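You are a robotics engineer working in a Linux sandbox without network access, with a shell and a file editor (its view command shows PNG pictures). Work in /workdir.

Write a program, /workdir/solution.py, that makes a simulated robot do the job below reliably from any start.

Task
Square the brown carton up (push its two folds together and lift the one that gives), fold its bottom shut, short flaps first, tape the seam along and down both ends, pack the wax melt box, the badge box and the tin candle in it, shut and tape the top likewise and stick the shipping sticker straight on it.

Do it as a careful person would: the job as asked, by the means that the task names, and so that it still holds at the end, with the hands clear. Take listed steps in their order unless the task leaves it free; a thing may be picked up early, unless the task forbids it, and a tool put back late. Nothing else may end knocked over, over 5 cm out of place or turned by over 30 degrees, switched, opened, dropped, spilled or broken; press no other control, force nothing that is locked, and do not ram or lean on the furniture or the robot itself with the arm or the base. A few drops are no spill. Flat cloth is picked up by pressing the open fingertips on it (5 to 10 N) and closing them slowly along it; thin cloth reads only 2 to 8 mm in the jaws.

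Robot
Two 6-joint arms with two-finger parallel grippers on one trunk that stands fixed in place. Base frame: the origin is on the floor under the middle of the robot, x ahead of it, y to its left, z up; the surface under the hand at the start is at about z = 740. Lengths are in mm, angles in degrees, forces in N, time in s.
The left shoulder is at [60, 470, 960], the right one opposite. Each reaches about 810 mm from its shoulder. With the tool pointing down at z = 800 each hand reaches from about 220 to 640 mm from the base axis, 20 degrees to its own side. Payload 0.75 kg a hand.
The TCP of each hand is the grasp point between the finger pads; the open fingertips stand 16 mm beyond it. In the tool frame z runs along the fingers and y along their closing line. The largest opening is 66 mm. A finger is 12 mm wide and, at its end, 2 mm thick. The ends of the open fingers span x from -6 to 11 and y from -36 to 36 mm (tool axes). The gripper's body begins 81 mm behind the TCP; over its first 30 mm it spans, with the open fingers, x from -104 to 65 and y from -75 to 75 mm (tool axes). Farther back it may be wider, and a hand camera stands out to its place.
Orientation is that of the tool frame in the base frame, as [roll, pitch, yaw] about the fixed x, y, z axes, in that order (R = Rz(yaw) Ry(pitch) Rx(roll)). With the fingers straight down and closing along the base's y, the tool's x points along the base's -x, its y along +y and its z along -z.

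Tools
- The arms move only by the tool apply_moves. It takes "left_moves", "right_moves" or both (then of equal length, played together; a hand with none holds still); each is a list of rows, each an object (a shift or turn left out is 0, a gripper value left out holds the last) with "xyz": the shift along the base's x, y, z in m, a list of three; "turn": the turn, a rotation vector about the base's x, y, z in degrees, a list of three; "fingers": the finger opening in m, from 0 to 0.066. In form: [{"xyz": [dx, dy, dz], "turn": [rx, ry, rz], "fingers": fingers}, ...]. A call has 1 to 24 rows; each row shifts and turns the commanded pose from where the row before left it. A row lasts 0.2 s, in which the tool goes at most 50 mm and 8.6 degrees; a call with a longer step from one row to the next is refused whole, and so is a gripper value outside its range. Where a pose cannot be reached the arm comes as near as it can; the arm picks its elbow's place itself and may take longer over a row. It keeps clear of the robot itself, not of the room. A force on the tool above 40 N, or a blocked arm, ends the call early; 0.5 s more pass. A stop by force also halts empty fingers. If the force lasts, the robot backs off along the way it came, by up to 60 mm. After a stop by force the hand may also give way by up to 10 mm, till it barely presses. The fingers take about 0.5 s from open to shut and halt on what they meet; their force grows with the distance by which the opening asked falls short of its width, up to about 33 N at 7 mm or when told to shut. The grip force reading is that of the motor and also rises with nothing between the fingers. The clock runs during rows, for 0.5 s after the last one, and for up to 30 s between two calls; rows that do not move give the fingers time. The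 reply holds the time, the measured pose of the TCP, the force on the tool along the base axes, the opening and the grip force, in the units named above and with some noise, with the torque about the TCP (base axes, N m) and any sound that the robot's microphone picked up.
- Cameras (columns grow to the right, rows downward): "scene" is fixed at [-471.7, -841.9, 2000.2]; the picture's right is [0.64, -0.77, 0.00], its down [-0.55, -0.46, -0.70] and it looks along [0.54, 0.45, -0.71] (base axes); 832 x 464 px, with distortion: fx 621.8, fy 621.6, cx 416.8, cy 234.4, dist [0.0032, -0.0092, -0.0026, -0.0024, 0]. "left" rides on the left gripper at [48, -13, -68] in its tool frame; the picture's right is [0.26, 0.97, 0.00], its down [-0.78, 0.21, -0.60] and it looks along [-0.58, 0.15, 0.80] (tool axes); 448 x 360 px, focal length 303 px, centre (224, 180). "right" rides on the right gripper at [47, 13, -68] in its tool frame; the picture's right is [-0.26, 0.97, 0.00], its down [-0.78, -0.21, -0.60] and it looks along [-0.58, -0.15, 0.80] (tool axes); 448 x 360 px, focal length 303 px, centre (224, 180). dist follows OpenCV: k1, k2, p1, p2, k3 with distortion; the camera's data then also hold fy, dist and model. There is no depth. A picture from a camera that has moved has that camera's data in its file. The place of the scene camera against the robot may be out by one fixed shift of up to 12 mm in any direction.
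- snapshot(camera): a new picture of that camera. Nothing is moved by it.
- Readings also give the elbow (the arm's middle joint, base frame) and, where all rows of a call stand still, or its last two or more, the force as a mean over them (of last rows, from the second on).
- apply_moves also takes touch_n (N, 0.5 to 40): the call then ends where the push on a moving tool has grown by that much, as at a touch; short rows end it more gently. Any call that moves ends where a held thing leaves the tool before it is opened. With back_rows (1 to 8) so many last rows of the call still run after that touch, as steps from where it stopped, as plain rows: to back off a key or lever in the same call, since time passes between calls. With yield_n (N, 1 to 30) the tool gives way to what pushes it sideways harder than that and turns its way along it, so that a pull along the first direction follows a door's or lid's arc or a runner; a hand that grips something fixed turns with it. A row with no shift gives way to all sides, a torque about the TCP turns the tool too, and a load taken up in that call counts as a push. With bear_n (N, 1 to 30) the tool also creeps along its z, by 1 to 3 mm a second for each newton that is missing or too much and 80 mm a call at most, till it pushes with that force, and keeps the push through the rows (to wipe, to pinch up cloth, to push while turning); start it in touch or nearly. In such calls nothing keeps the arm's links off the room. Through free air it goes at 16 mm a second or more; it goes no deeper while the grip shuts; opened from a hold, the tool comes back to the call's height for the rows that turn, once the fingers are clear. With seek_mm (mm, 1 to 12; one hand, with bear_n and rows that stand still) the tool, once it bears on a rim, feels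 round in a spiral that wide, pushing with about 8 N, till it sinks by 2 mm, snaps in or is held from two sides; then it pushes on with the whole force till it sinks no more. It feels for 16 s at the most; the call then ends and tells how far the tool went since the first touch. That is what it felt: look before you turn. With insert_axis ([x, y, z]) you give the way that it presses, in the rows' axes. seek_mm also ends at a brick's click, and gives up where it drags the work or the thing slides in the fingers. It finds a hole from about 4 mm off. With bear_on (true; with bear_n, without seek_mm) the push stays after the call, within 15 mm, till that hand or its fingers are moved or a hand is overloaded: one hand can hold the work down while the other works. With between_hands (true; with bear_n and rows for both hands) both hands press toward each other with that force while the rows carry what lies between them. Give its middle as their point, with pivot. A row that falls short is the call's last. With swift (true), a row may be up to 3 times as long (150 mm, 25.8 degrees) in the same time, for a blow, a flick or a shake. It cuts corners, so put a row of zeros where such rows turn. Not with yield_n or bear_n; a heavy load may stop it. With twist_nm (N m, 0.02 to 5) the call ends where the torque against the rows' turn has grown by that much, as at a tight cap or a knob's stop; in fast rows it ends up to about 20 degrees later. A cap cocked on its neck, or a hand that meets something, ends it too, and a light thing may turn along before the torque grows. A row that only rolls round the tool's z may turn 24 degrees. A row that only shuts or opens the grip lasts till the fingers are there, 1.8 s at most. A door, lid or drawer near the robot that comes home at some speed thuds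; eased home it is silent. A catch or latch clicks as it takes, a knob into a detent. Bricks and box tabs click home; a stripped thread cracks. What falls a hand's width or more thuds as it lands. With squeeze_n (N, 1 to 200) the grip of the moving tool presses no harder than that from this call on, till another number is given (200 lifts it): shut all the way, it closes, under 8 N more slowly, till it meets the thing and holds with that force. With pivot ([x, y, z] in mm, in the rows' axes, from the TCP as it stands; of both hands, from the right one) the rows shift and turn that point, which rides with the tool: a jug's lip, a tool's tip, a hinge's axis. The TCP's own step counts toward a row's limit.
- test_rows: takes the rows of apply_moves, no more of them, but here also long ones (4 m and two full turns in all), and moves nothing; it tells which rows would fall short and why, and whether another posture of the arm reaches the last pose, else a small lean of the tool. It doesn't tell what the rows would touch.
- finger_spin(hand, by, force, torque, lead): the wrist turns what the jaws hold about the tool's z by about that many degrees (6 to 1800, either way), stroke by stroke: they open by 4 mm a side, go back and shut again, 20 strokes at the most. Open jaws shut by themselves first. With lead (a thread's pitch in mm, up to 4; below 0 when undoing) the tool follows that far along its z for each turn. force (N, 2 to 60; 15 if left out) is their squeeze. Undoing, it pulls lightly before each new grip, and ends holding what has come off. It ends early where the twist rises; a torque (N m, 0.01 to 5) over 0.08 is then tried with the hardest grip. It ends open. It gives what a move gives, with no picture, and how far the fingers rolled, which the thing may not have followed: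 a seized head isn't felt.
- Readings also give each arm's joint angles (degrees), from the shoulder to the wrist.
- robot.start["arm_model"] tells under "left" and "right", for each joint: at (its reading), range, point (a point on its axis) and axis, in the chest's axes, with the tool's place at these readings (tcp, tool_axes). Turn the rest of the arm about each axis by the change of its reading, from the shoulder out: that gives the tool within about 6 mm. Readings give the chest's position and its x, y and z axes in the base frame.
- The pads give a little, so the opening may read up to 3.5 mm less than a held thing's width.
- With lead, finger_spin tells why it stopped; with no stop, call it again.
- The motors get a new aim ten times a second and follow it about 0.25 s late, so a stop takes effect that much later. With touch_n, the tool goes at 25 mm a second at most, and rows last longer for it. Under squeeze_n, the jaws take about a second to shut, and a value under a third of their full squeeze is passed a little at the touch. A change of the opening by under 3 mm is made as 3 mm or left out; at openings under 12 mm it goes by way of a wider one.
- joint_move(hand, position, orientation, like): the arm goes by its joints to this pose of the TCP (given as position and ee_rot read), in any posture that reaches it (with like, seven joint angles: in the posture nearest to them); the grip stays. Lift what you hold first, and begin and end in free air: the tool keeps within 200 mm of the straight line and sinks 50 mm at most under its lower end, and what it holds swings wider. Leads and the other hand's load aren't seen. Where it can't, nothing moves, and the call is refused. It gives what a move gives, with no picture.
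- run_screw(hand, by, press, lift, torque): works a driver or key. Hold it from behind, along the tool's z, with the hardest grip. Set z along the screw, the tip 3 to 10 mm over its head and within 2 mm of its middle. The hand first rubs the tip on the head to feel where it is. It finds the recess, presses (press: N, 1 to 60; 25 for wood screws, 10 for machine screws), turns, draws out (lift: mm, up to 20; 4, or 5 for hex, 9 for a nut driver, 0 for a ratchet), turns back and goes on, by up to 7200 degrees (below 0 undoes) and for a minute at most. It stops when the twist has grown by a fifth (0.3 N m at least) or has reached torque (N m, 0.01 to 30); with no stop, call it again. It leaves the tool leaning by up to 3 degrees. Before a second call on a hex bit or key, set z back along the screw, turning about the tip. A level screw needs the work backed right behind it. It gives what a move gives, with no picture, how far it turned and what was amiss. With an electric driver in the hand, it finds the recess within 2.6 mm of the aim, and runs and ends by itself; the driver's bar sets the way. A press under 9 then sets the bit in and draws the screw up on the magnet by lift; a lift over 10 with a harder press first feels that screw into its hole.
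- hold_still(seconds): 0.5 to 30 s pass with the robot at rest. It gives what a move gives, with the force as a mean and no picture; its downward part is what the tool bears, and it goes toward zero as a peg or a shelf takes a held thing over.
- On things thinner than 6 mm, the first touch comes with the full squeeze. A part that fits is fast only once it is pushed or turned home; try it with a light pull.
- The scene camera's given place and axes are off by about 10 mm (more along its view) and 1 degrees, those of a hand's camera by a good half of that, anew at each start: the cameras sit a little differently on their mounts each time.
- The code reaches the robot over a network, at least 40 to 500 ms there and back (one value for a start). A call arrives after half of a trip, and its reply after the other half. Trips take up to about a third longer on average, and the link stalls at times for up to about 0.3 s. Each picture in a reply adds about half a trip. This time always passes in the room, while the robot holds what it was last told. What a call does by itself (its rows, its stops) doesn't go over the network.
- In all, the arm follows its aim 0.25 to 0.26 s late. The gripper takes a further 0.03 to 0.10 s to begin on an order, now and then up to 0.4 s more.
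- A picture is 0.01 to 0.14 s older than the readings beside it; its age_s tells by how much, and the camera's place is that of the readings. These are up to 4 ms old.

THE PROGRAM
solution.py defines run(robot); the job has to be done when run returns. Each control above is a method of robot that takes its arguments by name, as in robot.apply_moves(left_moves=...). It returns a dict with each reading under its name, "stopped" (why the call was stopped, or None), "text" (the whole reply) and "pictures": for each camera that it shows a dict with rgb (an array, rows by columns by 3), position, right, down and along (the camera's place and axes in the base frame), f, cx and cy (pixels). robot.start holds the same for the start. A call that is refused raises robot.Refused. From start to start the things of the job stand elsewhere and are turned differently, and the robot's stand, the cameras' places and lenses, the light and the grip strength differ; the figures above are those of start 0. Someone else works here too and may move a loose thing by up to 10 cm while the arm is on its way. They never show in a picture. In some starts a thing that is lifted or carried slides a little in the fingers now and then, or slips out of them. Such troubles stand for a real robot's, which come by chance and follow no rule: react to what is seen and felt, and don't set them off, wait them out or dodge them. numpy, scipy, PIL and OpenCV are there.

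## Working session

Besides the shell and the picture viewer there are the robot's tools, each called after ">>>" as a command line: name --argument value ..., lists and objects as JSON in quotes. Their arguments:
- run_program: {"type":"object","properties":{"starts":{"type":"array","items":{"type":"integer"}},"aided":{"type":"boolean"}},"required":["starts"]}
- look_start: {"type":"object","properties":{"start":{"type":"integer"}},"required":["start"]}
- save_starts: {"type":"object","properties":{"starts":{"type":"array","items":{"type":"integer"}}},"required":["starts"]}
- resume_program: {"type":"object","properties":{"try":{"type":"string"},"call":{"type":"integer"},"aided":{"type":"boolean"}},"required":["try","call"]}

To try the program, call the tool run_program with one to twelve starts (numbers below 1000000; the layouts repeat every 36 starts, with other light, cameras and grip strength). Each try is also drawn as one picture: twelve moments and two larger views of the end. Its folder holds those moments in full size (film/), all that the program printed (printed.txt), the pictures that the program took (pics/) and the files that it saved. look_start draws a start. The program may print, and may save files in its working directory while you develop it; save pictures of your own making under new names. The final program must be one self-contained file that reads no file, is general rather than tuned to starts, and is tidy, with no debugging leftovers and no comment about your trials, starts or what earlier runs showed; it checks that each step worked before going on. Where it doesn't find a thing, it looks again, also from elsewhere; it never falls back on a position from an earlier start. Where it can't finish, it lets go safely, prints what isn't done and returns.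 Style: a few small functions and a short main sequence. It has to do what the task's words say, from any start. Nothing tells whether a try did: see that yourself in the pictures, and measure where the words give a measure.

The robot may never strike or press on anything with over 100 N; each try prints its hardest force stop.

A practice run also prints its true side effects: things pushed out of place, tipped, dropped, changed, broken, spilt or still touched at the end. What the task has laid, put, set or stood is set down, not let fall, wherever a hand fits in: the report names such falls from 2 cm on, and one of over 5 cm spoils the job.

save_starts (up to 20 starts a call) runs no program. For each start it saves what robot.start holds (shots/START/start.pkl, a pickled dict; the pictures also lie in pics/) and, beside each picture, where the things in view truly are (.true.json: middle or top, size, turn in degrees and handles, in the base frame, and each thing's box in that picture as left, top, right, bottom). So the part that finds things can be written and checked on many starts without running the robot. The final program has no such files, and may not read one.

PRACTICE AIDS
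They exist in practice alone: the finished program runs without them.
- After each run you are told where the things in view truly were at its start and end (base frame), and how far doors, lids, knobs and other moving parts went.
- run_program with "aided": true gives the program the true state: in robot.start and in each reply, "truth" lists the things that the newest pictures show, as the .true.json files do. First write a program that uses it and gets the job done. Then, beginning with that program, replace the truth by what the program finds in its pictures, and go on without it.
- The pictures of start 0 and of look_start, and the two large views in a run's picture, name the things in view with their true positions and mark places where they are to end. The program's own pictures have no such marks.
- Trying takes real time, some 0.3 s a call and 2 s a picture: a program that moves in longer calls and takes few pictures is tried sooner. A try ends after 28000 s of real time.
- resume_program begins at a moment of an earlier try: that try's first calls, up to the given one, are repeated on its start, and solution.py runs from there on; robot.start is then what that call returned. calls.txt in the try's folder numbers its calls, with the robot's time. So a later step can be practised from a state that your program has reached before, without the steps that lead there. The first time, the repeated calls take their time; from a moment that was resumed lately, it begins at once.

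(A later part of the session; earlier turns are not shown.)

```bash
cd /workdir; cat src/p1_geometry.py src/p2_arms.py
```

```text
"""Erects, packs, tapes and labels the brown carton with two arms.

Lengths are in mm, angles in degrees and forces in N, all in the base frame.
"""
import itertools
from contextlib import suppress
from typing import NamedTuple

import cv2
import numpy as np
from scipy.ndimage import binary_fill_holes, map_coordinates
from scipy.optimize import least_squares
from scipy.sparse import coo_matrix
from scipy.sparse.csgraph import connected_components
from scipy.spatial import cKDTree
from scipy.spatial.transform import Rotation


class Trouble(Exception):
    """A step could not be done."""


# ---------------------------------------------------------------- geometry

def vec(*values):
    return np.array(values, float)


X, Y, UP = np.eye(3)
ZERO = np.zeros(3)
TABLE = 740.0
norm = np.linalg.norm


def unit(v):
    return np.asarray(v, float) / norm(v)


def sind(angle):
    return np.sin(np.radians(angle))


def cosd(angle):
    return np.cos(np.radians(angle))


def wrap(angle, period=360):
    return (angle + period / 2) % period - period / 2


def heading(angle):
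    return vec(cosd(angle), sind(angle), 0)


def slope(direction, angle):
    return direction * cosd(angle) + UP * sind(angle)


def bearing(v):
    return np.degrees(np.arctan2(v[1], v[0]))


def rotation(vector):
    return cv2.Rodrigues(np.radians(vector))[0]


def rotvec(R):
    return Rotation.from_matrix(R).as_rotvec(degrees=True)


def frame(z, x):
    """The axes with this z whose x is nearest to the given one."""
    z = unit(z)
    x = unit(x - z * (x @ z))
    return np.c_[x, np.cross(z, x), z]


def leaning(towards, angle):
    """The direction of downward fingers whose wrist leans towards one side."""
    return -towards * sind(angle) - UP * cosd(angle)


class Pose(NamedTuple):
    """A place and axes; for a hand, those of the point between its fingertips."""
    p: np.ndarray
    R: np.ndarray
    fingers: float = None
    push: np.ndarray = ZERO

    def moved(self, shift):
        return self._replace(p=self.p + shift)

    def opened(self, fingers):
        return self._replace(fingers=fingers)

    def pushing(self, push):
        return self._replace(push=push)

    def carry(self, local):
        return Pose(self.p + self.R @ local.p, self.R @ local.R)

    def inverse(self):
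        return Pose(-self.R.T @ self.p, self.R.T)

    def towards(self, other, part):
        R = rotation(part * rotvec(other.R @ self.R.T)) @ self.R
        return Pose(self.p + part * (other.p - self.p), R, other.fingers,
                    self.push + part * (other.push - self.push))

    def steps_to(self, other, shift, turn):
        need = max(norm(other.p - self.p) / shift, norm(rotvec(other.R @ self.R.T)) / turn,
                   norm(other.push - self.push) / 3)
        return max(1, int(np.ceil(need - 1e-6)))


def on_table(x, y, angle, height=0):
    return Pose(vec(x, y, TABLE + height), rotation(angle * UP))


def slab(corner, a, b, c):
    return corner + np.array(list(itertools.product((0, 1), repeat=3))) @ np.array([a, b, c])


def block(centre, size):
    return slab(centre - vec(*size) / 2, *np.diag(size))


def drum(centre, radius, height):
    return np.array([centre + radius * heading(a) + z * UP for a in range(0, 360, 18) for z in (-height / 2, height / 2)])


def placed(pose, parts):
    return [pose.p + part @ pose.R.T for part in parts]


def cloud(slabs):
    """Points that fill the slabs."""
    points = []
    for corners in slabs:
        edges = corners[[4, 2, 1]] - corners[0]
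        blends = np.meshgrid(*[np.linspace(0, 1, int(norm(edge) / 9) + 2) for edge in edges])
        points.append(corners[0] + np.reshape(blends, (3, -1)).T @ edges)
    return np.vstack(points)


def gap(obstacles, slabs):
    """How near the slabs come to the obstacles (a tree of points), up to 40 mm."""
    return min(obstacles.query(cloud(slabs), distance_upper_bound=40)[0].min(), 40)


def choose(options, score, enough):
    """The first option that scores enough, or else the best."""
    scored = []
    for option in options:
        scored.append((score(option), option))
        if scored[-1][0] >= enough:
            break
    if not scored:
        raise Trouble("there is no room")
    return max(scored, key=lambda pair: pair[0])[1]

# ---------------------------------------------------------------- arms

LIMITS = vec([-175, 175], [-104, 70], [2, 178], [-175, 175], [-105, 126], [-175, 175])
STIFFNESS = vec(72, 380, 300, 30, 115, 30)  # of the joints, N m per radian
UPPER_ARM, FOREARM, HAND, TIP = vec(60, 0, 300), 300, 216, 16
OPEN = 66
HAND_PARTS = [slab(vec(-6, 33 * side, 0), 12 * X, 3 * side * Y, vec(flare, 29 * side, -68))
              for side in (1, -1) for flare in (18, -18)] + [
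    block(vec(0, 0, -112), (36, 150, 30)), block(vec(-82, 0, -122), (44, 42, 36)),
    block(vec(56, 0, -90), (18, 30, 16)), block(vec(0, 0, -170), (50, 60, 90))]
PLATFORM_FRONT, PLATFORM_TOP = 178, 845  # the robot keeps its hands out of this corner


class Arm:
    """One arm's kinematics, with its calibration and its joints' sag, play and give."""

    def __init__(self, name, side, home):
        self.name, self.side, self.home = name, side, home
        self.shoulder = vec(60, 470 * side, 960)
        self.offsets, self.shift = np.zeros(6), ZERO
        self.mount = self.finger_mask = None
        self.drop_load()

    def drop_load(self):
        self.tool, self.weight, self.centre = ZERO, 0, ZERO

    def forward(self, q):
        R = rotation(-self.side * q[0] * UP) @ rotation(q[1] * Y)
        p = self.shoulder + R @ UPPER_ARM
        R = R @ rotation(q[2] * Y)
        p = p + FOREARM * R[:, 2]
        R = R @ rotation(-self.side * q[3] * UP) @ rotation(q[4] * Y) @ rotation(-self.side * q[5] * UP)
        return Pose(p + HAND * R[:, 2], R)

    def inverse(self, pose):
        """The joint angles of both wrist postures, or none beyond reach."""
        wrist = pose.p - HAND * pose.R[:, 2] - self.shoulder
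        upper, kink = norm(UPPER_ARM), np.arctan2(UPPER_ARM[0], UPPER_ARM[2])
        cosine = (wrist @ wrist - upper ** 2 - FOREARM ** 2) / (2 * upper * FOREARM)
        if abs(cosine) > 1:
            return []
        bend = np.arccos(cosine)
        lift = (np.arctan2(norm(wrist[:2]), wrist[2])
                - np.arctan2(FOREARM * np.sin(bend), upper + FOREARM * cosine))
        swing, lift, bend = bearing(wrist), np.degrees(lift - kink), np.degrees(bend + kink)
        M = (rotation(swing * UP) @ rotation((lift + bend) * Y)).T @ pose.R
        first, last = bearing(M[:, 2]), bearing(M[2] * [-1, 1, 1])
        tilt = np.degrees(np.arccos(np.clip(M[2, 2], -1, 1)))
        signs = vec(-self.side, 1, 1, -self.side, 1, -self.side)
        return [wrap(signs * vec(swing, lift, bend, first + flip, sign * tilt, last + flip))
                for flip, sign in ((0, 1), (180, -1))]

    def true(self, q):
        return self.forward(q + self.offsets).moved(self.shift)

    def postures(self, pose):
        return [q - self.offsets for q in self.inverse(pose.moved(-self.shift))]

    def nearest(self, options, q):
        if not options:
            raise Trouble(f"a place is out of the {self.name} arm's reach")
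        return min((q + wrap(option - q) for option in options), key=lambda option: abs(option - q).sum())

    def follow(self, path, q):
        """The ease of a path (how far the joints stay from their ends and from straight), and its last joint angles."""
        ease = np.inf
        for a, b in zip(path[:1] + path, path):
            count = a.steps_to(b, 50, 12)
            for k in range(1, count + 1):
                options = self.postures(a.towards(b, k / count))
                if not options:
                    return -999, q
                q = self.nearest(options, q)
                ease = min(ease, (q - LIMITS[:, 0]).min(), (LIMITS[:, 1] - q).min(), abs(q[4]) - 8, q[2] - 25)
        return ease, q

    def way_home(self, pose, q):
        """The ease of the way home, the joint angles there, and the pose there: turned as it is, or more easily."""
        z = pose.R[:, 2]
        turns = (Rotation.align_vectors([aim], [z])[0].as_matrix() for aim in (z, -UP, z + .7 * X - .3 * UP))
        ends = (Pose(self.home, turn @ pose.R, OPEN) for turn in turns)
        return choose(((*self.follow([pose, end], q), end) for end in ends), lambda way: way[0], 12)

    def best_posture(self, path):
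        """The ease of the path, from home and back there, and the joint angles to begin it with."""
        options = [(-999, None)]
        for q in self.postures(path[0]):
            ease, last = self.follow(path, q)
            if ease >= 0:
                there, q, _ = self.way_home(path[0], q)
                ease = min(ease, there, self.way_home(path[-1], last)[0])
            options.append((ease, q))
        return max(options, key=lambda option: option[0])

    def easiest(self, paths):
        return choose(paths, lambda path: self.best_posture(path)[0], 10)

    def sag_and_play(self, q):
        pose = self.forward(q)
        reach = norm((pose.p - 116 * pose.R[:, 2] - self.shoulder)[:2]) / 1000
        return vec(0, 2.4 * reach, .4, 0, 0, 0), vec(.12, .33 + 1.05 * reach, .3, .2, .25, .12)

    def give(self, q, pose):
        """How far the joints give under the pose's push and the load's weight."""
        force = pose.push + self.weight * UP
        if not force.any():
            return 0
        torque = np.cross(pose.R @ self.tool, pose.push) + np.cross(pose.R @ self.centre, self.weight * UP)
        here = self.forward(q)
        nudged = [self.forward(q + .01 * joint) for joint in np.eye(6)]
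        work = vec(*[force @ (n.p - here.p) + torque @ np.radians(rotvec(n.R @ here.R.T)) for n in nudged])
        return np.degrees(work / 1000 / np.radians(.01) / STIFFNESS)

    def read(self, reply):
        R = Rotation.from_euler("xyz", reply[self.name + "_ee_rot"], degrees=True).as_matrix()
        tips = Pose(reply[self.name + "_position"] + TIP * R[:, 2], R)
        rough = np.delete(reply[self.name + "_joint angles"], 2)
        self.q = self.nearest(self.inverse(tips), rough) if rough[2] > 25 and abs(rough[4]) > 8 else rough
        self.pose = self.true(self.q)
        self.force = vec(*reply[self.name + "_contact_force"])
        self.torque = vec(*reply[self.name + "_ft_torque"])
        self.opening = reply[self.name + "_opening"]

    def settle(self, sent=None):
        """Takes the present pose as the goal, after a stop or a move by the joints."""
        self.goal, self.wanted, self.turned_at = self.pose, self.q, self.q
        self.way, self.travel, self.bias = np.zeros((3, 6))
        self.sent = sent or self.forward(self.q - self.sag_and_play(self.q)[0])

    def command(self, pose):
        """What must be sent for the hand to come to rest at the pose, with its push."""
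        q = self.wanted = self.nearest(self.postures(pose), self.wanted)
        change = q - self.turned_at
        moves = abs(change) > .1
        self.travel = np.where(moves, self.travel * (np.sign(change) == self.way) + abs(change), self.travel)
        self.way = np.where(moves, np.sign(change), self.way)
        self.turned_at = np.where(moves, q, self.turned_at)
        sag, play = self.sag_and_play(q)
        return self.forward(q - sag - self.bias + play * self.way + self.give(q, pose))

    def rows_to(self, target, count, fingers):
        tcp = [pose.p - TIP * pose.R[:, 2] for pose in (self.sent, target)]
        row = {"xyz": list((tcp[1] - tcp[0]) / count / 1000), "turn": list(rotvec(target.R @ self.sent.R.T) / count)}
        if fingers is not None:
            row["fingers"] = fingers / 1000
        self.sent = target
        return [row] * count

    def learn(self):
        """Corrects for what is left of the error after a move through free air."""
        error = self.q - self.wanted
        if abs(error).max() < 1.5:
            self.bias = np.clip(self.bias + .7 * error * (self.travel > .8), -.8, .8)

    @property
    def lag(self):
        return self.goal.p - self.pose.p


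class Rig:
    """The robot: moves its arms along paths of poses and takes pictures."""

    def __init__(self, robot):
        self.robot, self.heard = robot, ""
        self.left = Arm("left", 1, vec(340, 220, 1030))
        self.right = Arm("right", -1, vec(360, -400, 1030))
        self.arms = (self.left, self.right)
        self.scene_error, self.table_tones = np.zeros(6), {}
        self.take(robot.start)
        for arm in self.arms:
            arm.settle()
            picture = robot.start["pictures"][arm.name]
            arm.given_mount = arm.mount = arm.forward(arm.q).inverse().carry(camera_pose(picture))

    def take(self, reply):
        for arm in self.arms:
            arm.read(reply)
        self.heard += " ".join(line for line in reply["text"].split("\n") if line.startswith("heard"))

    def move(self, paths, step=40, turn=7, free=False, **options):
        """Plays equally long paths for one or both arms; it is trouble if they end early."""
        rows = {arm: [] for arm in paths}
        if not all(arm.postures(pose) for arm, path in paths.items() for pose in path):
            raise Trouble("a place is out of reach")
        for poses in zip(*paths.values()):
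            count = max(arm.goal.steps_to(pose, step, turn) for arm, pose in zip(paths, poses))
            for k in range(1, count + 1):
                targets = [arm.command(arm.goal.towards(pose, k / count)) for arm, pose in zip(paths, poses)]
                split = max(arm.sent.steps_to(target, 46, 8.3) for arm, target in zip(paths, targets))
                for arm, pose, target in zip(paths, poses, targets):
                    rows[arm] += arm.rows_to(target, split, pose.fingers)
            for arm, pose in zip(paths, poses):
                arm.goal = pose.opened(None)
        for first in range(0, max(map(len, rows.values())), 24):
            batch = {arm.name + "_moves": rows[arm][first:first + 24] for arm in rows}
            reply = self.robot.apply_moves(**batch, **options)
            self.take(reply)
            stop = reply["stopped"] or ("out of reach" if "out of reach" in reply["text"] else None)
            if stop:
                for arm in self.arms if "measured one" in reply["text"] else paths:
                    arm.settle()
                raise Trouble(f"a move was stopped: {stop}")
        if free:
            for arm in paths:
                arm.learn()

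    def go(self, arm, *path, **options):
        self.move({arm: path}, **options)

    def grip(self, arm, fingers, **options):
        self.go(arm, *[arm.goal.opened(fingers)] * 5, **options)

    def take_hold(self, arm, width, squeeze=200):
        self.grip(arm, 0, squeeze_n=squeeze)
        self.check_hold(arm, width)

    def check_hold(self, arm, width):
        if not width - 5 < arm.opening < max(width + 4, 13):
            raise Trouble(f"the {arm.name} hand has no proper hold")

    def wait(self, seconds):
        self.take(self.robot.hold_still(seconds=seconds))

    def jump(self, arm, q):
        """Goes by the joints, which is safe only high above the table; if need be with the wrist raised."""
        raised = [np.r_[0, -20, 100, arm.q[3:] + part * (q - arm.q)[3:]] for part in (0, .33, .67, 1)]
        for stops in ([q], raised + [q]):
            try:
                for stop in stops:
                    sent = arm.forward(stop - arm.sag_and_play(stop)[0])
                    angles = Rotation.from_matrix(sent.R).as_euler("xyz", degrees=True)
                    self.take(self.robot.joint_move(hand=arm.name, position=list(sent.p - TIP * sent.R[:, 2]),
                                                    orientation=list(angles), like=list(np.insert(stop, 2, 0))))
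                    arm.settle(sent)
                return
            except self.robot.Refused:
                continue
        raise Trouble(f"the {arm.name} arm finds no way to its next posture")

    def enter(self, paths):
        """Takes the hands to the first poses of their paths, in postures that can follow them."""
        for arm, path in paths.items():
            ease, q = arm.best_posture(path)
            if ease < 0:
                raise Trouble(f"the {arm.name} arm cannot follow its path")
            self.jump(arm, q)
        self.move({arm: path[:1] for arm, path in paths.items()}, free=True)

    def leave(self, *arms):
        self.move({arm: [arm.way_home(arm.goal, arm.q)[2]] * 3 for arm in arms})

    def strive(self, arm, *path, **options):
        """Goes on along the path whatever stops it on the way."""
        for pose in path:
            try:
                self.go(arm, pose, **options)
            except Trouble:
                arm.settle()

    def retrace(self, arm, path):
        """Goes back along the path to its first pose, to put down what the hand holds, as long as it holds it."""
        reached = np.argmin([norm(pose.p - arm.goal.p) for pose in path])
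        for pose in path[reached::-1]:
            if arm.opening > 12:
                self.strive(arm, pose.opened(None), step=20, turn=5)

    def back_off(self, *arms):
        """Lets go and takes the hands home from wherever they are."""
        for arm in arms:
            arm.drop_load()
            if arm.pose.p[2] < 1000:
                here = arm.pose.opened(min(arm.opening + 28, OPEN))
                back = here.moved(-60 * here.R[:, 2])
                self.strive(arm, here, here, back, back.moved(40 * UP), step=20)
            self.strive(arm, *[arm.way_home(arm.pose, arm.q)[2]] * 2, step=25)

    def touch_table(self, arms):
        """Lowers the hands until each stalls under a growing force; gives their heights then."""
        seen, heights = {arm: [] for arm in arms}, {}
        for _ in range(25):
            self.move({arm: [arm.goal.moved(-UP)] for arm in arms if arm not in heights})
            for arm in set(arms) - set(heights):
                seen[arm].append((arm.pose.p[2], arm.force[2]))
                z, force = np.transpose(seen[arm])
                rise = force[-1] - np.median(force[:-2]) if len(z) > 2 else 0
                if rise > 14 or rise > 5.5 and z[-3] - z[-1] < .6:
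                    heights[arm] = z[-1]
            if len(heights) == len(arms):
                return heights
        raise Trouble("the table is not where it should be")

    def view(self, arm=None):
        """A new picture from that arm's camera, or else from the scene camera."""
        name = arm.name if arm else "scene"
        return View(self, arm, self.robot.snapshot(camera=name)["pictures"][name])
```

```bash
cd /workdir; cat src/p3_vision.py src/p4_things.py
```

```text
# ---------------------------------------------------------------- cameras

def camera_pose(picture):
    return Pose(vec(*picture["position"]), frame(vec(*picture["along"]), vec(*picture["right"])))


def nudge(pose, error):
    return pose.carry(Pose(error[:3], rotation(error[3:])))


class View:
    """A picture with the calibrated place of its camera."""

    def __init__(self, rig, arm, picture):
        self.rig, self.arm, self.q = rig, arm, arm.q if arm else None
        self.rgb, self.given = picture["rgb"], camera_pose(picture)
        self.focal = vec(picture["f"], picture.get("fy", picture["f"]))
        self.middle = vec(picture["cx"], picture["cy"]) - .5
        self.distortion = vec(*picture.get("dist", [0] * 5))
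        self.layers = self.hues = None
        self.place()

    def place(self):
        arm = self.arm
        self.camera = arm.true(self.q).carry(arm.mount) if arm else nudge(self.given, self.rig.scene_error)

    def project(self, points):
        local = (points - self.camera.p) @ self.camera.R
        x, y = np.moveaxis(local[..., :2] / np.maximum(local[..., 2:], 1), -1, 0)
        k1, k2, p1, p2, k3 = self.distortion
        r = np.minimum(x * x + y * y, 1.5)
        bent = [x * k + 2 * p1 * x * y + p2 * (r + 2 * x * x), y * k + 2 * p2 * x * y + p1 * (r + 2 * y * y)]
        return self.middle + self.focal * np.stack(bent, -1)

    def local_rays(self, pixels):
        flat = cv2.undistortPoints(((pixels - self.middle) / self.focal).reshape(-1, 1, 2), np.eye(3), self.distortion)
        rays = np.c_[flat[:, 0], np.ones(len(flat))]
        return rays / norm(rays, axis=1)[:, None]


def features(view):
    grey = cv2.cvtColor(view.rgb, cv2.COLOR_RGB2GRAY)
    bright = cv2.blur(grey, (15, 15)) > .45 * np.percentile(grey, 85)
    finder = cv2.SIFT_create(1200, contrastThreshold=.02, enable_precise_upscale=True)
    keys, codes = finder.detectAndCompute(grey, np.uint8(bright))
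    return np.array([key.pt for key in keys]).reshape(-1, 2), codes


def track_features(views):
    """Spots seen in three or more views (in two, if there are few): for each sighting its view, its spot and its ray."""
    found = [features(view) for view in views]
    first = np.cumsum([0] + [len(pixels) for pixels, _ in found])
    links = []
    for (i, (a, codes_a)), (j, (b, codes_b)) in itertools.combinations(enumerate(found), 2):
        if min(len(a), len(b)) < 12:
            continue
        pairs = np.array([(m.queryIdx, m.trainIdx) for m, n in cv2.BFMatcher().knnMatch(codes_a, codes_b, 2)
                          if m.distance < .75 * n.distance and norm(a[m.queryIdx] - b[m.trainIdx]) > 3])
        if len(pairs) >= 12:
            agree = cv2.findHomography(a[pairs[:, 0]], b[pairs[:, 1]], cv2.RANSAC, 2)[1].ravel() > 0
            if agree.sum() >= 12:
                links += list(pairs[agree] + first[[i, j]])
    if not links:
        raise Trouble("the views have nothing in common")
    graph = coo_matrix((np.ones(len(links)), np.array(links).T), shape=(first[-1], first[-1]))
    spot = connected_components(graph, directed=False)[1]
    seen_in = np.repeat(np.arange(len(views)), np.diff(first))
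    rays = np.vstack([view.local_rays(pixels) for view, (pixels, _) in zip(views, found) if len(pixels)])
    keep = np.bincount(spot)[spot] >= (3 if len(views) > 9 else 2)
    return seen_in[keep], np.unique(spot[keep], return_inverse=True)[1], rays[keep]


def triangulate(origins, rays, spot, weights):
    across = (np.eye(3) - rays[:, :, None] * rays[:, None]) * weights[:, None, None]
    left, right = np.zeros((spot.max() + 1, 3, 3)), np.zeros((spot.max() + 1, 3, 1))
    np.add.at(left, spot, across)
    np.add.at(right, spot, across @ origins[:, :, None])
    return np.linalg.solve(left + 1e-9 * np.eye(3), right)[..., 0]


ARM_DOUBT = vec(1, .4, .4, 3, 2, 2, 8, 8, 8, 4, 4, 4, .5, .5, .5)  # joints, shoulder, camera mount
SCENE_DOUBT = vec(12, 12, 20, 1, 1, 1)


def calibrate(rig, views):
    """Finds the joint offsets and camera mounts that make all views agree; gives the spots seen."""
    seen_in, spot, local = track_features(views)
    doubt = np.r_[ARM_DOUBT, ARM_DOUBT, SCENE_DOUBT]
    weights = np.ones(len(spot))

    def misses(errors):
        for arm, error in zip(rig.arms, errors[:30].reshape(2, 15)):
            arm.offsets, arm.shift, arm.mount = error[:6], error[6:9], nudge(arm.given_mount, error[9:])
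        rig.scene_error = errors[30:]
        for view in views:
            view.place()
        origins = np.array([view.camera.p for view in views])[seen_in]
        axes = np.array([view.camera.R for view in views])[seen_in]
        spots = triangulate(origins, np.einsum("nij,nj->ni", axes, local), spot, weights)
        sight = np.einsum("nji,nj->ni", axes, spots[spot] - origins)
        return 300 * (sight / norm(sight, axis=1)[:, None] - local)[:, :2], spots

    def cost(errors):
        pixels = misses(errors)[0] * np.sqrt(weights)[:, None]
        at_work = [arm.true(q).p - arm.forward(q).p for arm in rig.arms for q in [vec(45, 25, 90, 0, 65, 45)]]
        return np.r_[pixels.ravel(), errors / doubt, np.ravel(at_work) / 2]

    errors = np.zeros(len(doubt))
    for tolerance in (6, 3, 1.5, 1, .7, .7, None):
        errors = least_squares(cost, errors, x_scale=doubt, max_nfev=4).x
        pixels, spots = misses(errors)
        if tolerance:
            weights = 1 / (1 + (norm(pixels, axis=1) / tolerance) ** 2) ** 2
    return spots[np.bincount(spot, weights) > 1]


# ---------------------------------------------------------------- finding things

COLOURS = {  # log(red / green) and log(green / blue), against those of the table
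    "table": (0, 0), "white": (-.05, -.12), "wall": (-.2, -.08), "card": (.17, .23), "tape": (.38, .6),
    "red": (.95, .06), "yellow": (.18, .85), "pink": (.55, -.3), "rose": (.25, -.2), "teal": (-.55, -.14)}
TABLE_GRID = np.stack(np.meshgrid(np.arange(170., 700, 4), np.arange(-850., 460, 4), [TABLE], indexing="ij"), -1)[:, :, 0]


def tones(view):
    """For each pixel its two colour ratios and its brightness."""
    r, g, b = np.moveaxis(np.log(cv2.GaussianBlur(view.rgb.astype("f4"), (0, 0), .6) + 4), -1, 0)
    return np.dstack([r - g, g - b, np.maximum(np.maximum(r, g), b)])


def sample(image, pixels, outside=0):
    return map_coordinates(image, [pixels[..., 1], pixels[..., 0]], order=1, cval=outside)


def table_tone(views):
    seen = np.vstack([np.stack([sample(layer, view.project(TABLE_GRID[::4, ::4])).ravel()
                                for layer in np.moveaxis(tones(view), -1, 0)], -1) for view in views])
    seen = seen[(seen[:, 2] > 0) & (abs(seen[:, 0] - .04) < .12) & (abs(seen[:, 1] - .11) < .12)]
    return np.median(seen[seen[:, 2] > np.percentile(seen[:, 2], 90) - .25], axis=0)


def paint(view):
    """How far each pixel belongs to each colour; 'dark' is the robot, or the feeder."""
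    if view.layers is None:
        tone = tones(view) - view.rig.table_tones[view.arm]
        far = np.stack([norm(tone[..., :2] - colour, axis=-1) for colour in COLOURS.values()])
        share = np.exp((far.min(0) - far) / .06).astype("f4")
        view.hues = dict(zip(COLOURS, share / share.sum(0)))
        grey = view.hues["table"] + view.hues["white"] + view.hues["wall"]
        dark = np.clip((-.5 - .7 * (1 - grey) - tone[..., 2]) / .35, 0, 1).astype("f4")
        view.layers = {name: layer * (1 - dark) for name, layer in view.hues.items()}
        view.layers.update(dark=dark, light=tone[..., 2], warmth=tone[..., 0] + tone[..., 1])
    return view.layers


def masks(view, colours):
    """Where the colours show, with the print on them filled in, and where the robot hides the view."""
    layers = paint(view)
    shown = sum(layers[name] for name in colours)
    hidden = np.float32(cv2.blur(layers["dark"], (3, 3)) > .45)
    if colours == ("dark",):
        return shown, 0 * hidden
    if colours == ("white",):
        shown = np.clip((shown + layers["wall"] - .25) / .35, 0, 1)
        return np.maximum(shown, binary_fill_holes(shown > .5)), view.arm.finger_mask if view.arm else hidden
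    print_on_it = binary_fill_holes(shown > .5) & (layers["dark"] + layers["card"] < .5) * (colours[0] != "card")
    return np.maximum(shown, print_on_it), hidden


def outline(view, parts):
    """Marks along the parts' outer contour (as blends of two corners, with normals), and the area inside it."""
    height, width = view.rgb.shape[:2]
    inside, marks, first = np.zeros((height, width), np.uint8), [], 0
    for part in parts:
        corners = view.project(part)
        hull = cv2.convexHull(corners.astype("f4"), returnPoints=False)[:, 0]
        cv2.fillConvexPoly(inside, np.int32(np.clip(corners[hull], -3000, 3000) * 16), 1, shift=4)
        for a, b in zip(hull, np.roll(hull, -1)):
            edge = corners[b] - corners[a]
            count = int(min(norm(edge) / 5 + .7, 60))
            marks += [(first + a, first + b, (k + .5) / count, *unit([edge[1], -edge[0]])) for k in range(count)]
        first += len(part)
    marks = np.reshape(marks, (-1, 5))
    beyond = mark_pixels(view, parts, marks) + 2.5 * marks[:, 3:]
    return marks[sample(inside, beyond, 1) == 0], inside


def mark_pixels(view, parts, marks):
    corners, blend = np.vstack(parts), marks[:, 2:3]
    return view.project(corners[marks[:, 0].astype(int)] * (1 - blend) + corners[marks[:, 1].astype(int)] * blend)


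def find_edges(view, parts, shown, hidden, reach):
    """Searches across the contour for the colour's edge: the marks that found it, where, and how many could."""
    marks, inside = outline(view, parts)
    start, normals = mark_pixels(view, parts, marks), marks[:, 3:]
    reach = max(2, round(reach * view.focal[0] / norm(parts[0].mean(0) - view.camera.p)))
    steps = np.arange(-reach - 2, reach + 2.1, .5)
    line = start[:, None] + steps[:, None] * normals[:, None]
    value, blocked = sample(shown, line), sample(hidden, line, 1) > .3
    blocked = blocked[:, :-8] | blocked[:, 4:-4] | blocked[:, 8:]
    drop = (value[:, :-8] - value[:, 8:] + value[:, 2:-6] - value[:, 6:-2]) * ~blocked
    best = np.argmax(drop * (1 - .3 * abs(steps[4:-4]) / reach), axis=1)
    near = drop ** 2 * (drop > 0) * (abs(np.arange(drop.shape[1]) - best[:, None]) <= 3)
    edge = start + normals * (near @ steps[4:-4] / (near.sum(1) + 1e-9))[:, None]
    found = drop[np.arange(len(drop)), best] > .8
    area = (inside > 0) & (hidden < .3)
    return marks[found], edge[found], ((~blocked[:, 2 * reach]).sum(), found.sum(), area.sum(), shown[area].sum())


def fit(shape, guess, doubt, views, colours, reaches=(20, 12, 7, 4, 2.5)):
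    """The numbers that lay shape(numbers) on the colours' outline in all views, and how well it lies (0 to 1)."""
    layers = [masks(view, colours) for view in views]
    guess, doubt, errors = vec(*guess), vec(*doubt), np.zeros(len(guess))

    def misses(errors):
        parts = shape(guess + errors * doubt)
        off = np.concatenate([((mark_pixels(view, parts, marks) - edges) * marks[:, 3:]).sum(1)
                              for view, (marks, edges, _) in zip(views, found)])
        scale = max(.7, reach / 5)
        return np.r_[np.sign(off) * scale * np.sqrt(np.log1p((off / scale) ** 2)), errors]

    for reach in reaches:
        parts = shape(guess + errors * doubt)
        found = [find_edges(view, parts, *pair, reach) for view, pair in zip(views, layers)]
        errors = least_squares(misses, errors, max_nfev=8).x
    could, did, area, filled = np.sum([counts for _, _, counts in found], axis=0)
    return guess + errors * doubt, did / (could + 10) * np.sqrt(filled / (area + 1))


def best_fit(shape, guesses, doubt, views, colours):
    rough = [fit(shape, guess, doubt, views, colours, (30, 20, 12, 5)) for guess in guesses]
    return fit(shape, max(rough, key=lambda result: result[1])[0], doubt, views, colours, (7, 4, 2.5))


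def spot(views, colours, height, size):
    """The place over the table where most views show the colours; a sticker must also have dark around it."""
    def score(colours):
        votes, counts = 0, .5
        for view in views:
            shown, hidden = masks(view, colours)
            pixels = view.project(TABLE_GRID + height * UP)
            open_view = sample(hidden, pixels, 1) < .3
            votes, counts = votes + open_view * sample(shown, pixels), counts + open_view
        return cv2.GaussianBlur(np.float32(votes / counts) ** 2, (0, 0), size / 12, borderType=cv2.BORDER_CONSTANT)

    total = score(colours) * (score(("dark",)) if colours == ("white",) else 1)
    return TABLE_GRID[np.unravel_index(np.argmax(total), total.shape)]


class Thing:
    """A rigid thing on the table, with the parts that show its colours on either face and those that take up room."""

    def __init__(self, name, colours, size, period=180, faces=None, solids=None, sure=.35):
        self.name, self.colours, self.size, self.period, self.sure = name, colours, vec(*size), period, sure
        self.solids = solids or [block(ZERO, size)]
        self.faces = faces or {0: self.solids}
        self.pose = None

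    def lying(self, x, y, angle, roll=0):
        return on_table(x, y, angle, self.size[2] / 2).carry(Pose(ZERO, rotation(roll * X)))

    def locate(self, views):
        """Fits the thing where it was last seen and, if that is doubtful, anywhere; tells whether it was found."""
        def fit_from(guesses, roll):
            numbers, quality = best_fit(lambda n: placed(self.lying(*n, roll), self.faces[roll]), guesses, (30, 30, 30),
                                        views, self.colours)
            return self.lying(*numbers, roll), quality

        def fits():
            if self.pose:
                yield fit_from([(*self.pose.p[:2], bearing(self.pose.R[:, 0]))], 180 * (self.pose.R[2, 2] < 0))
            for roll, parts in self.faces.items():
                mark = parts[0] @ rotation(roll * X).T
                centre = spot(views, self.colours, self.size[2] / 2 + mark[:, 2].max() - 5, self.size[1])
                angles = np.arange(self.period // 30) * 30 - self.period / 2
                yield fit_from([(*(centre - rotation(a * UP) @ mark.mean(0))[:2], a) for a in angles], roll)

        pose, quality = choose(fits(), lambda result: result[1], max(.6, self.sure + .1))
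        if quality > self.sure:
            self.pose = pose
        return quality > self.sure


BOARD = 3.5
HALF_LENGTH, HALF_WIDTH = 106.75, 76.75  # from the carton's middle to its flaps' hinges
LONG_HINGE, SHORT_HINGE, FLAP = 51, 47, 75


class Carton(NamedTuple):
    """The carton's state. Its flap angles are those of the upper end, counted inwards from upright."""
    x: float
    y: float
    angle: float
    skew: float = 90
    right: float = 0
    far: float = 0
    left: float = 0
    near: float = 0
    stance: str = "lying"  # then "inverted", then "upright"

    @property
    def u(self):
        """Along the seam, towards the 'far' short flap."""
        return heading(self.angle)

    @property
    def w(self):
        """Across the seam, towards the 'left' long flap."""
        return heading(self.angle + 90)

    @property
    def pose(self):
        lying = self.stance == "lying"
        height = {"lying": 75 * sind(self.skew) + BOARD, "inverted": LONG_HINGE + FLAP,
                  "upright": LONG_HINGE + BOARD / 2}[self.stance]
        return Pose(vec(self.x, self.y, TABLE + height), rotation(self.angle * UP) @ rotation(90 * lying * X))

    def at(self, along, across, height):
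        """A point given from the middle of the shut top, or of the table under the lying carton."""
        level = TABLE if self.stance == "lying" else self.pose.p[2] + LONG_HINGE + BOARD / 2
        return vec(self.x, self.y, level + height) + along * self.u + across * self.w

    def parts(self):
        slant = 75 * heading(self.skew)
        corners = [-105 * X - slant, 105 * X - slant, 105 * X + slant, -105 * X + slant]
        parts = []
        for k, upper in enumerate((self.right, self.far, self.left, self.near)):
            a, side = corners[k], corners[(k + 1) % 4] - corners[k]
            along, hinge = unit(side), (LONG_HINGE, SHORT_HINGE)[k % 2]
            out = np.cross(along, UP)
            parts.append(slab(a - hinge * UP, side, 2 * hinge * UP, BOARD * out))
            for end, fold in ((UP, upper), (-UP, 90 * (self.stance == "upright"))):
                face = out * cosd(fold) + end * sind(fold)
                root = a + 3 * along + hinge * end + BOARD / 2 * (out - face)
                parts.append(slab(root, side - 6 * along, FLAP * (end * cosd(fold) - out * sind(fold)), BOARD * face))
        return placed(self.pose, parts)

    def put(self, place):
        return self._replace(x=place[0], y=place[1], angle=place[2])

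    def squared(self, skew=88):
        """The lying carton with its floor where it is and another skew."""
        x, y, _ = self.at(75 * (cosd(skew) - cosd(self.skew)), 0, 0)
        return self._replace(x=x, y=y, skew=skew)

    def is_at(self, place, distance=10, turn=5):
        return np.hypot(self.x - place[0], self.y - place[1]) < distance and abs(wrap(self.angle - place[2])) < turn


def fit_carton(views, guesses):
    """The state that lies best on the pictures, starting from each guess, and how well it lies."""
    def refine(carton, reaches):
        free = [carton.stance != "lying" and fold < (80, 60)[k % 2] for k, fold in enumerate(carton[4:8])]
        doubt = (25, 25, 15, 2 if carton.skew < 8 else 15, *np.where(free, 20, .01))
        numbers, quality = fit(lambda n: Carton(*n, carton.stance).parts(), carton[:8], doubt, views,
                               ("card", "tape"), reaches)
        return Carton(*numbers, carton.stance), quality

    fits = [refine(refine(guess, (30, 20, 12))[0], (7, 4, 2.5)) for guess in guesses]
    return max(fits, key=lambda result: result[1] + .04 * (result is fits[0]))


def find_flat_carton(views):
    """Its outline gives its place; the slots between the upper layer's flaps tell which fold is which."""
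    x, y, _ = spot(views, ("card",), 5, 250)
    carton, quality = fit_carton(views, [Carton(x, y, angle, 2) for angle in range(-180, 0, 30)])

    def slot_light(candidate):
        across = np.r_[-115:-55:6, 60:120:6]
        lines = np.array([[candidate.at(along, b, 9) for b in across] for along in range(-36, -23)])
        return sum((lambda light: light.min() - np.median(light))(sample(paint(view)["light"], view.project(lines)).mean(1))
                   for view in views)

    return min(carton, carton._replace(angle=wrap(carton.angle + 180)), key=slot_light), quality
```

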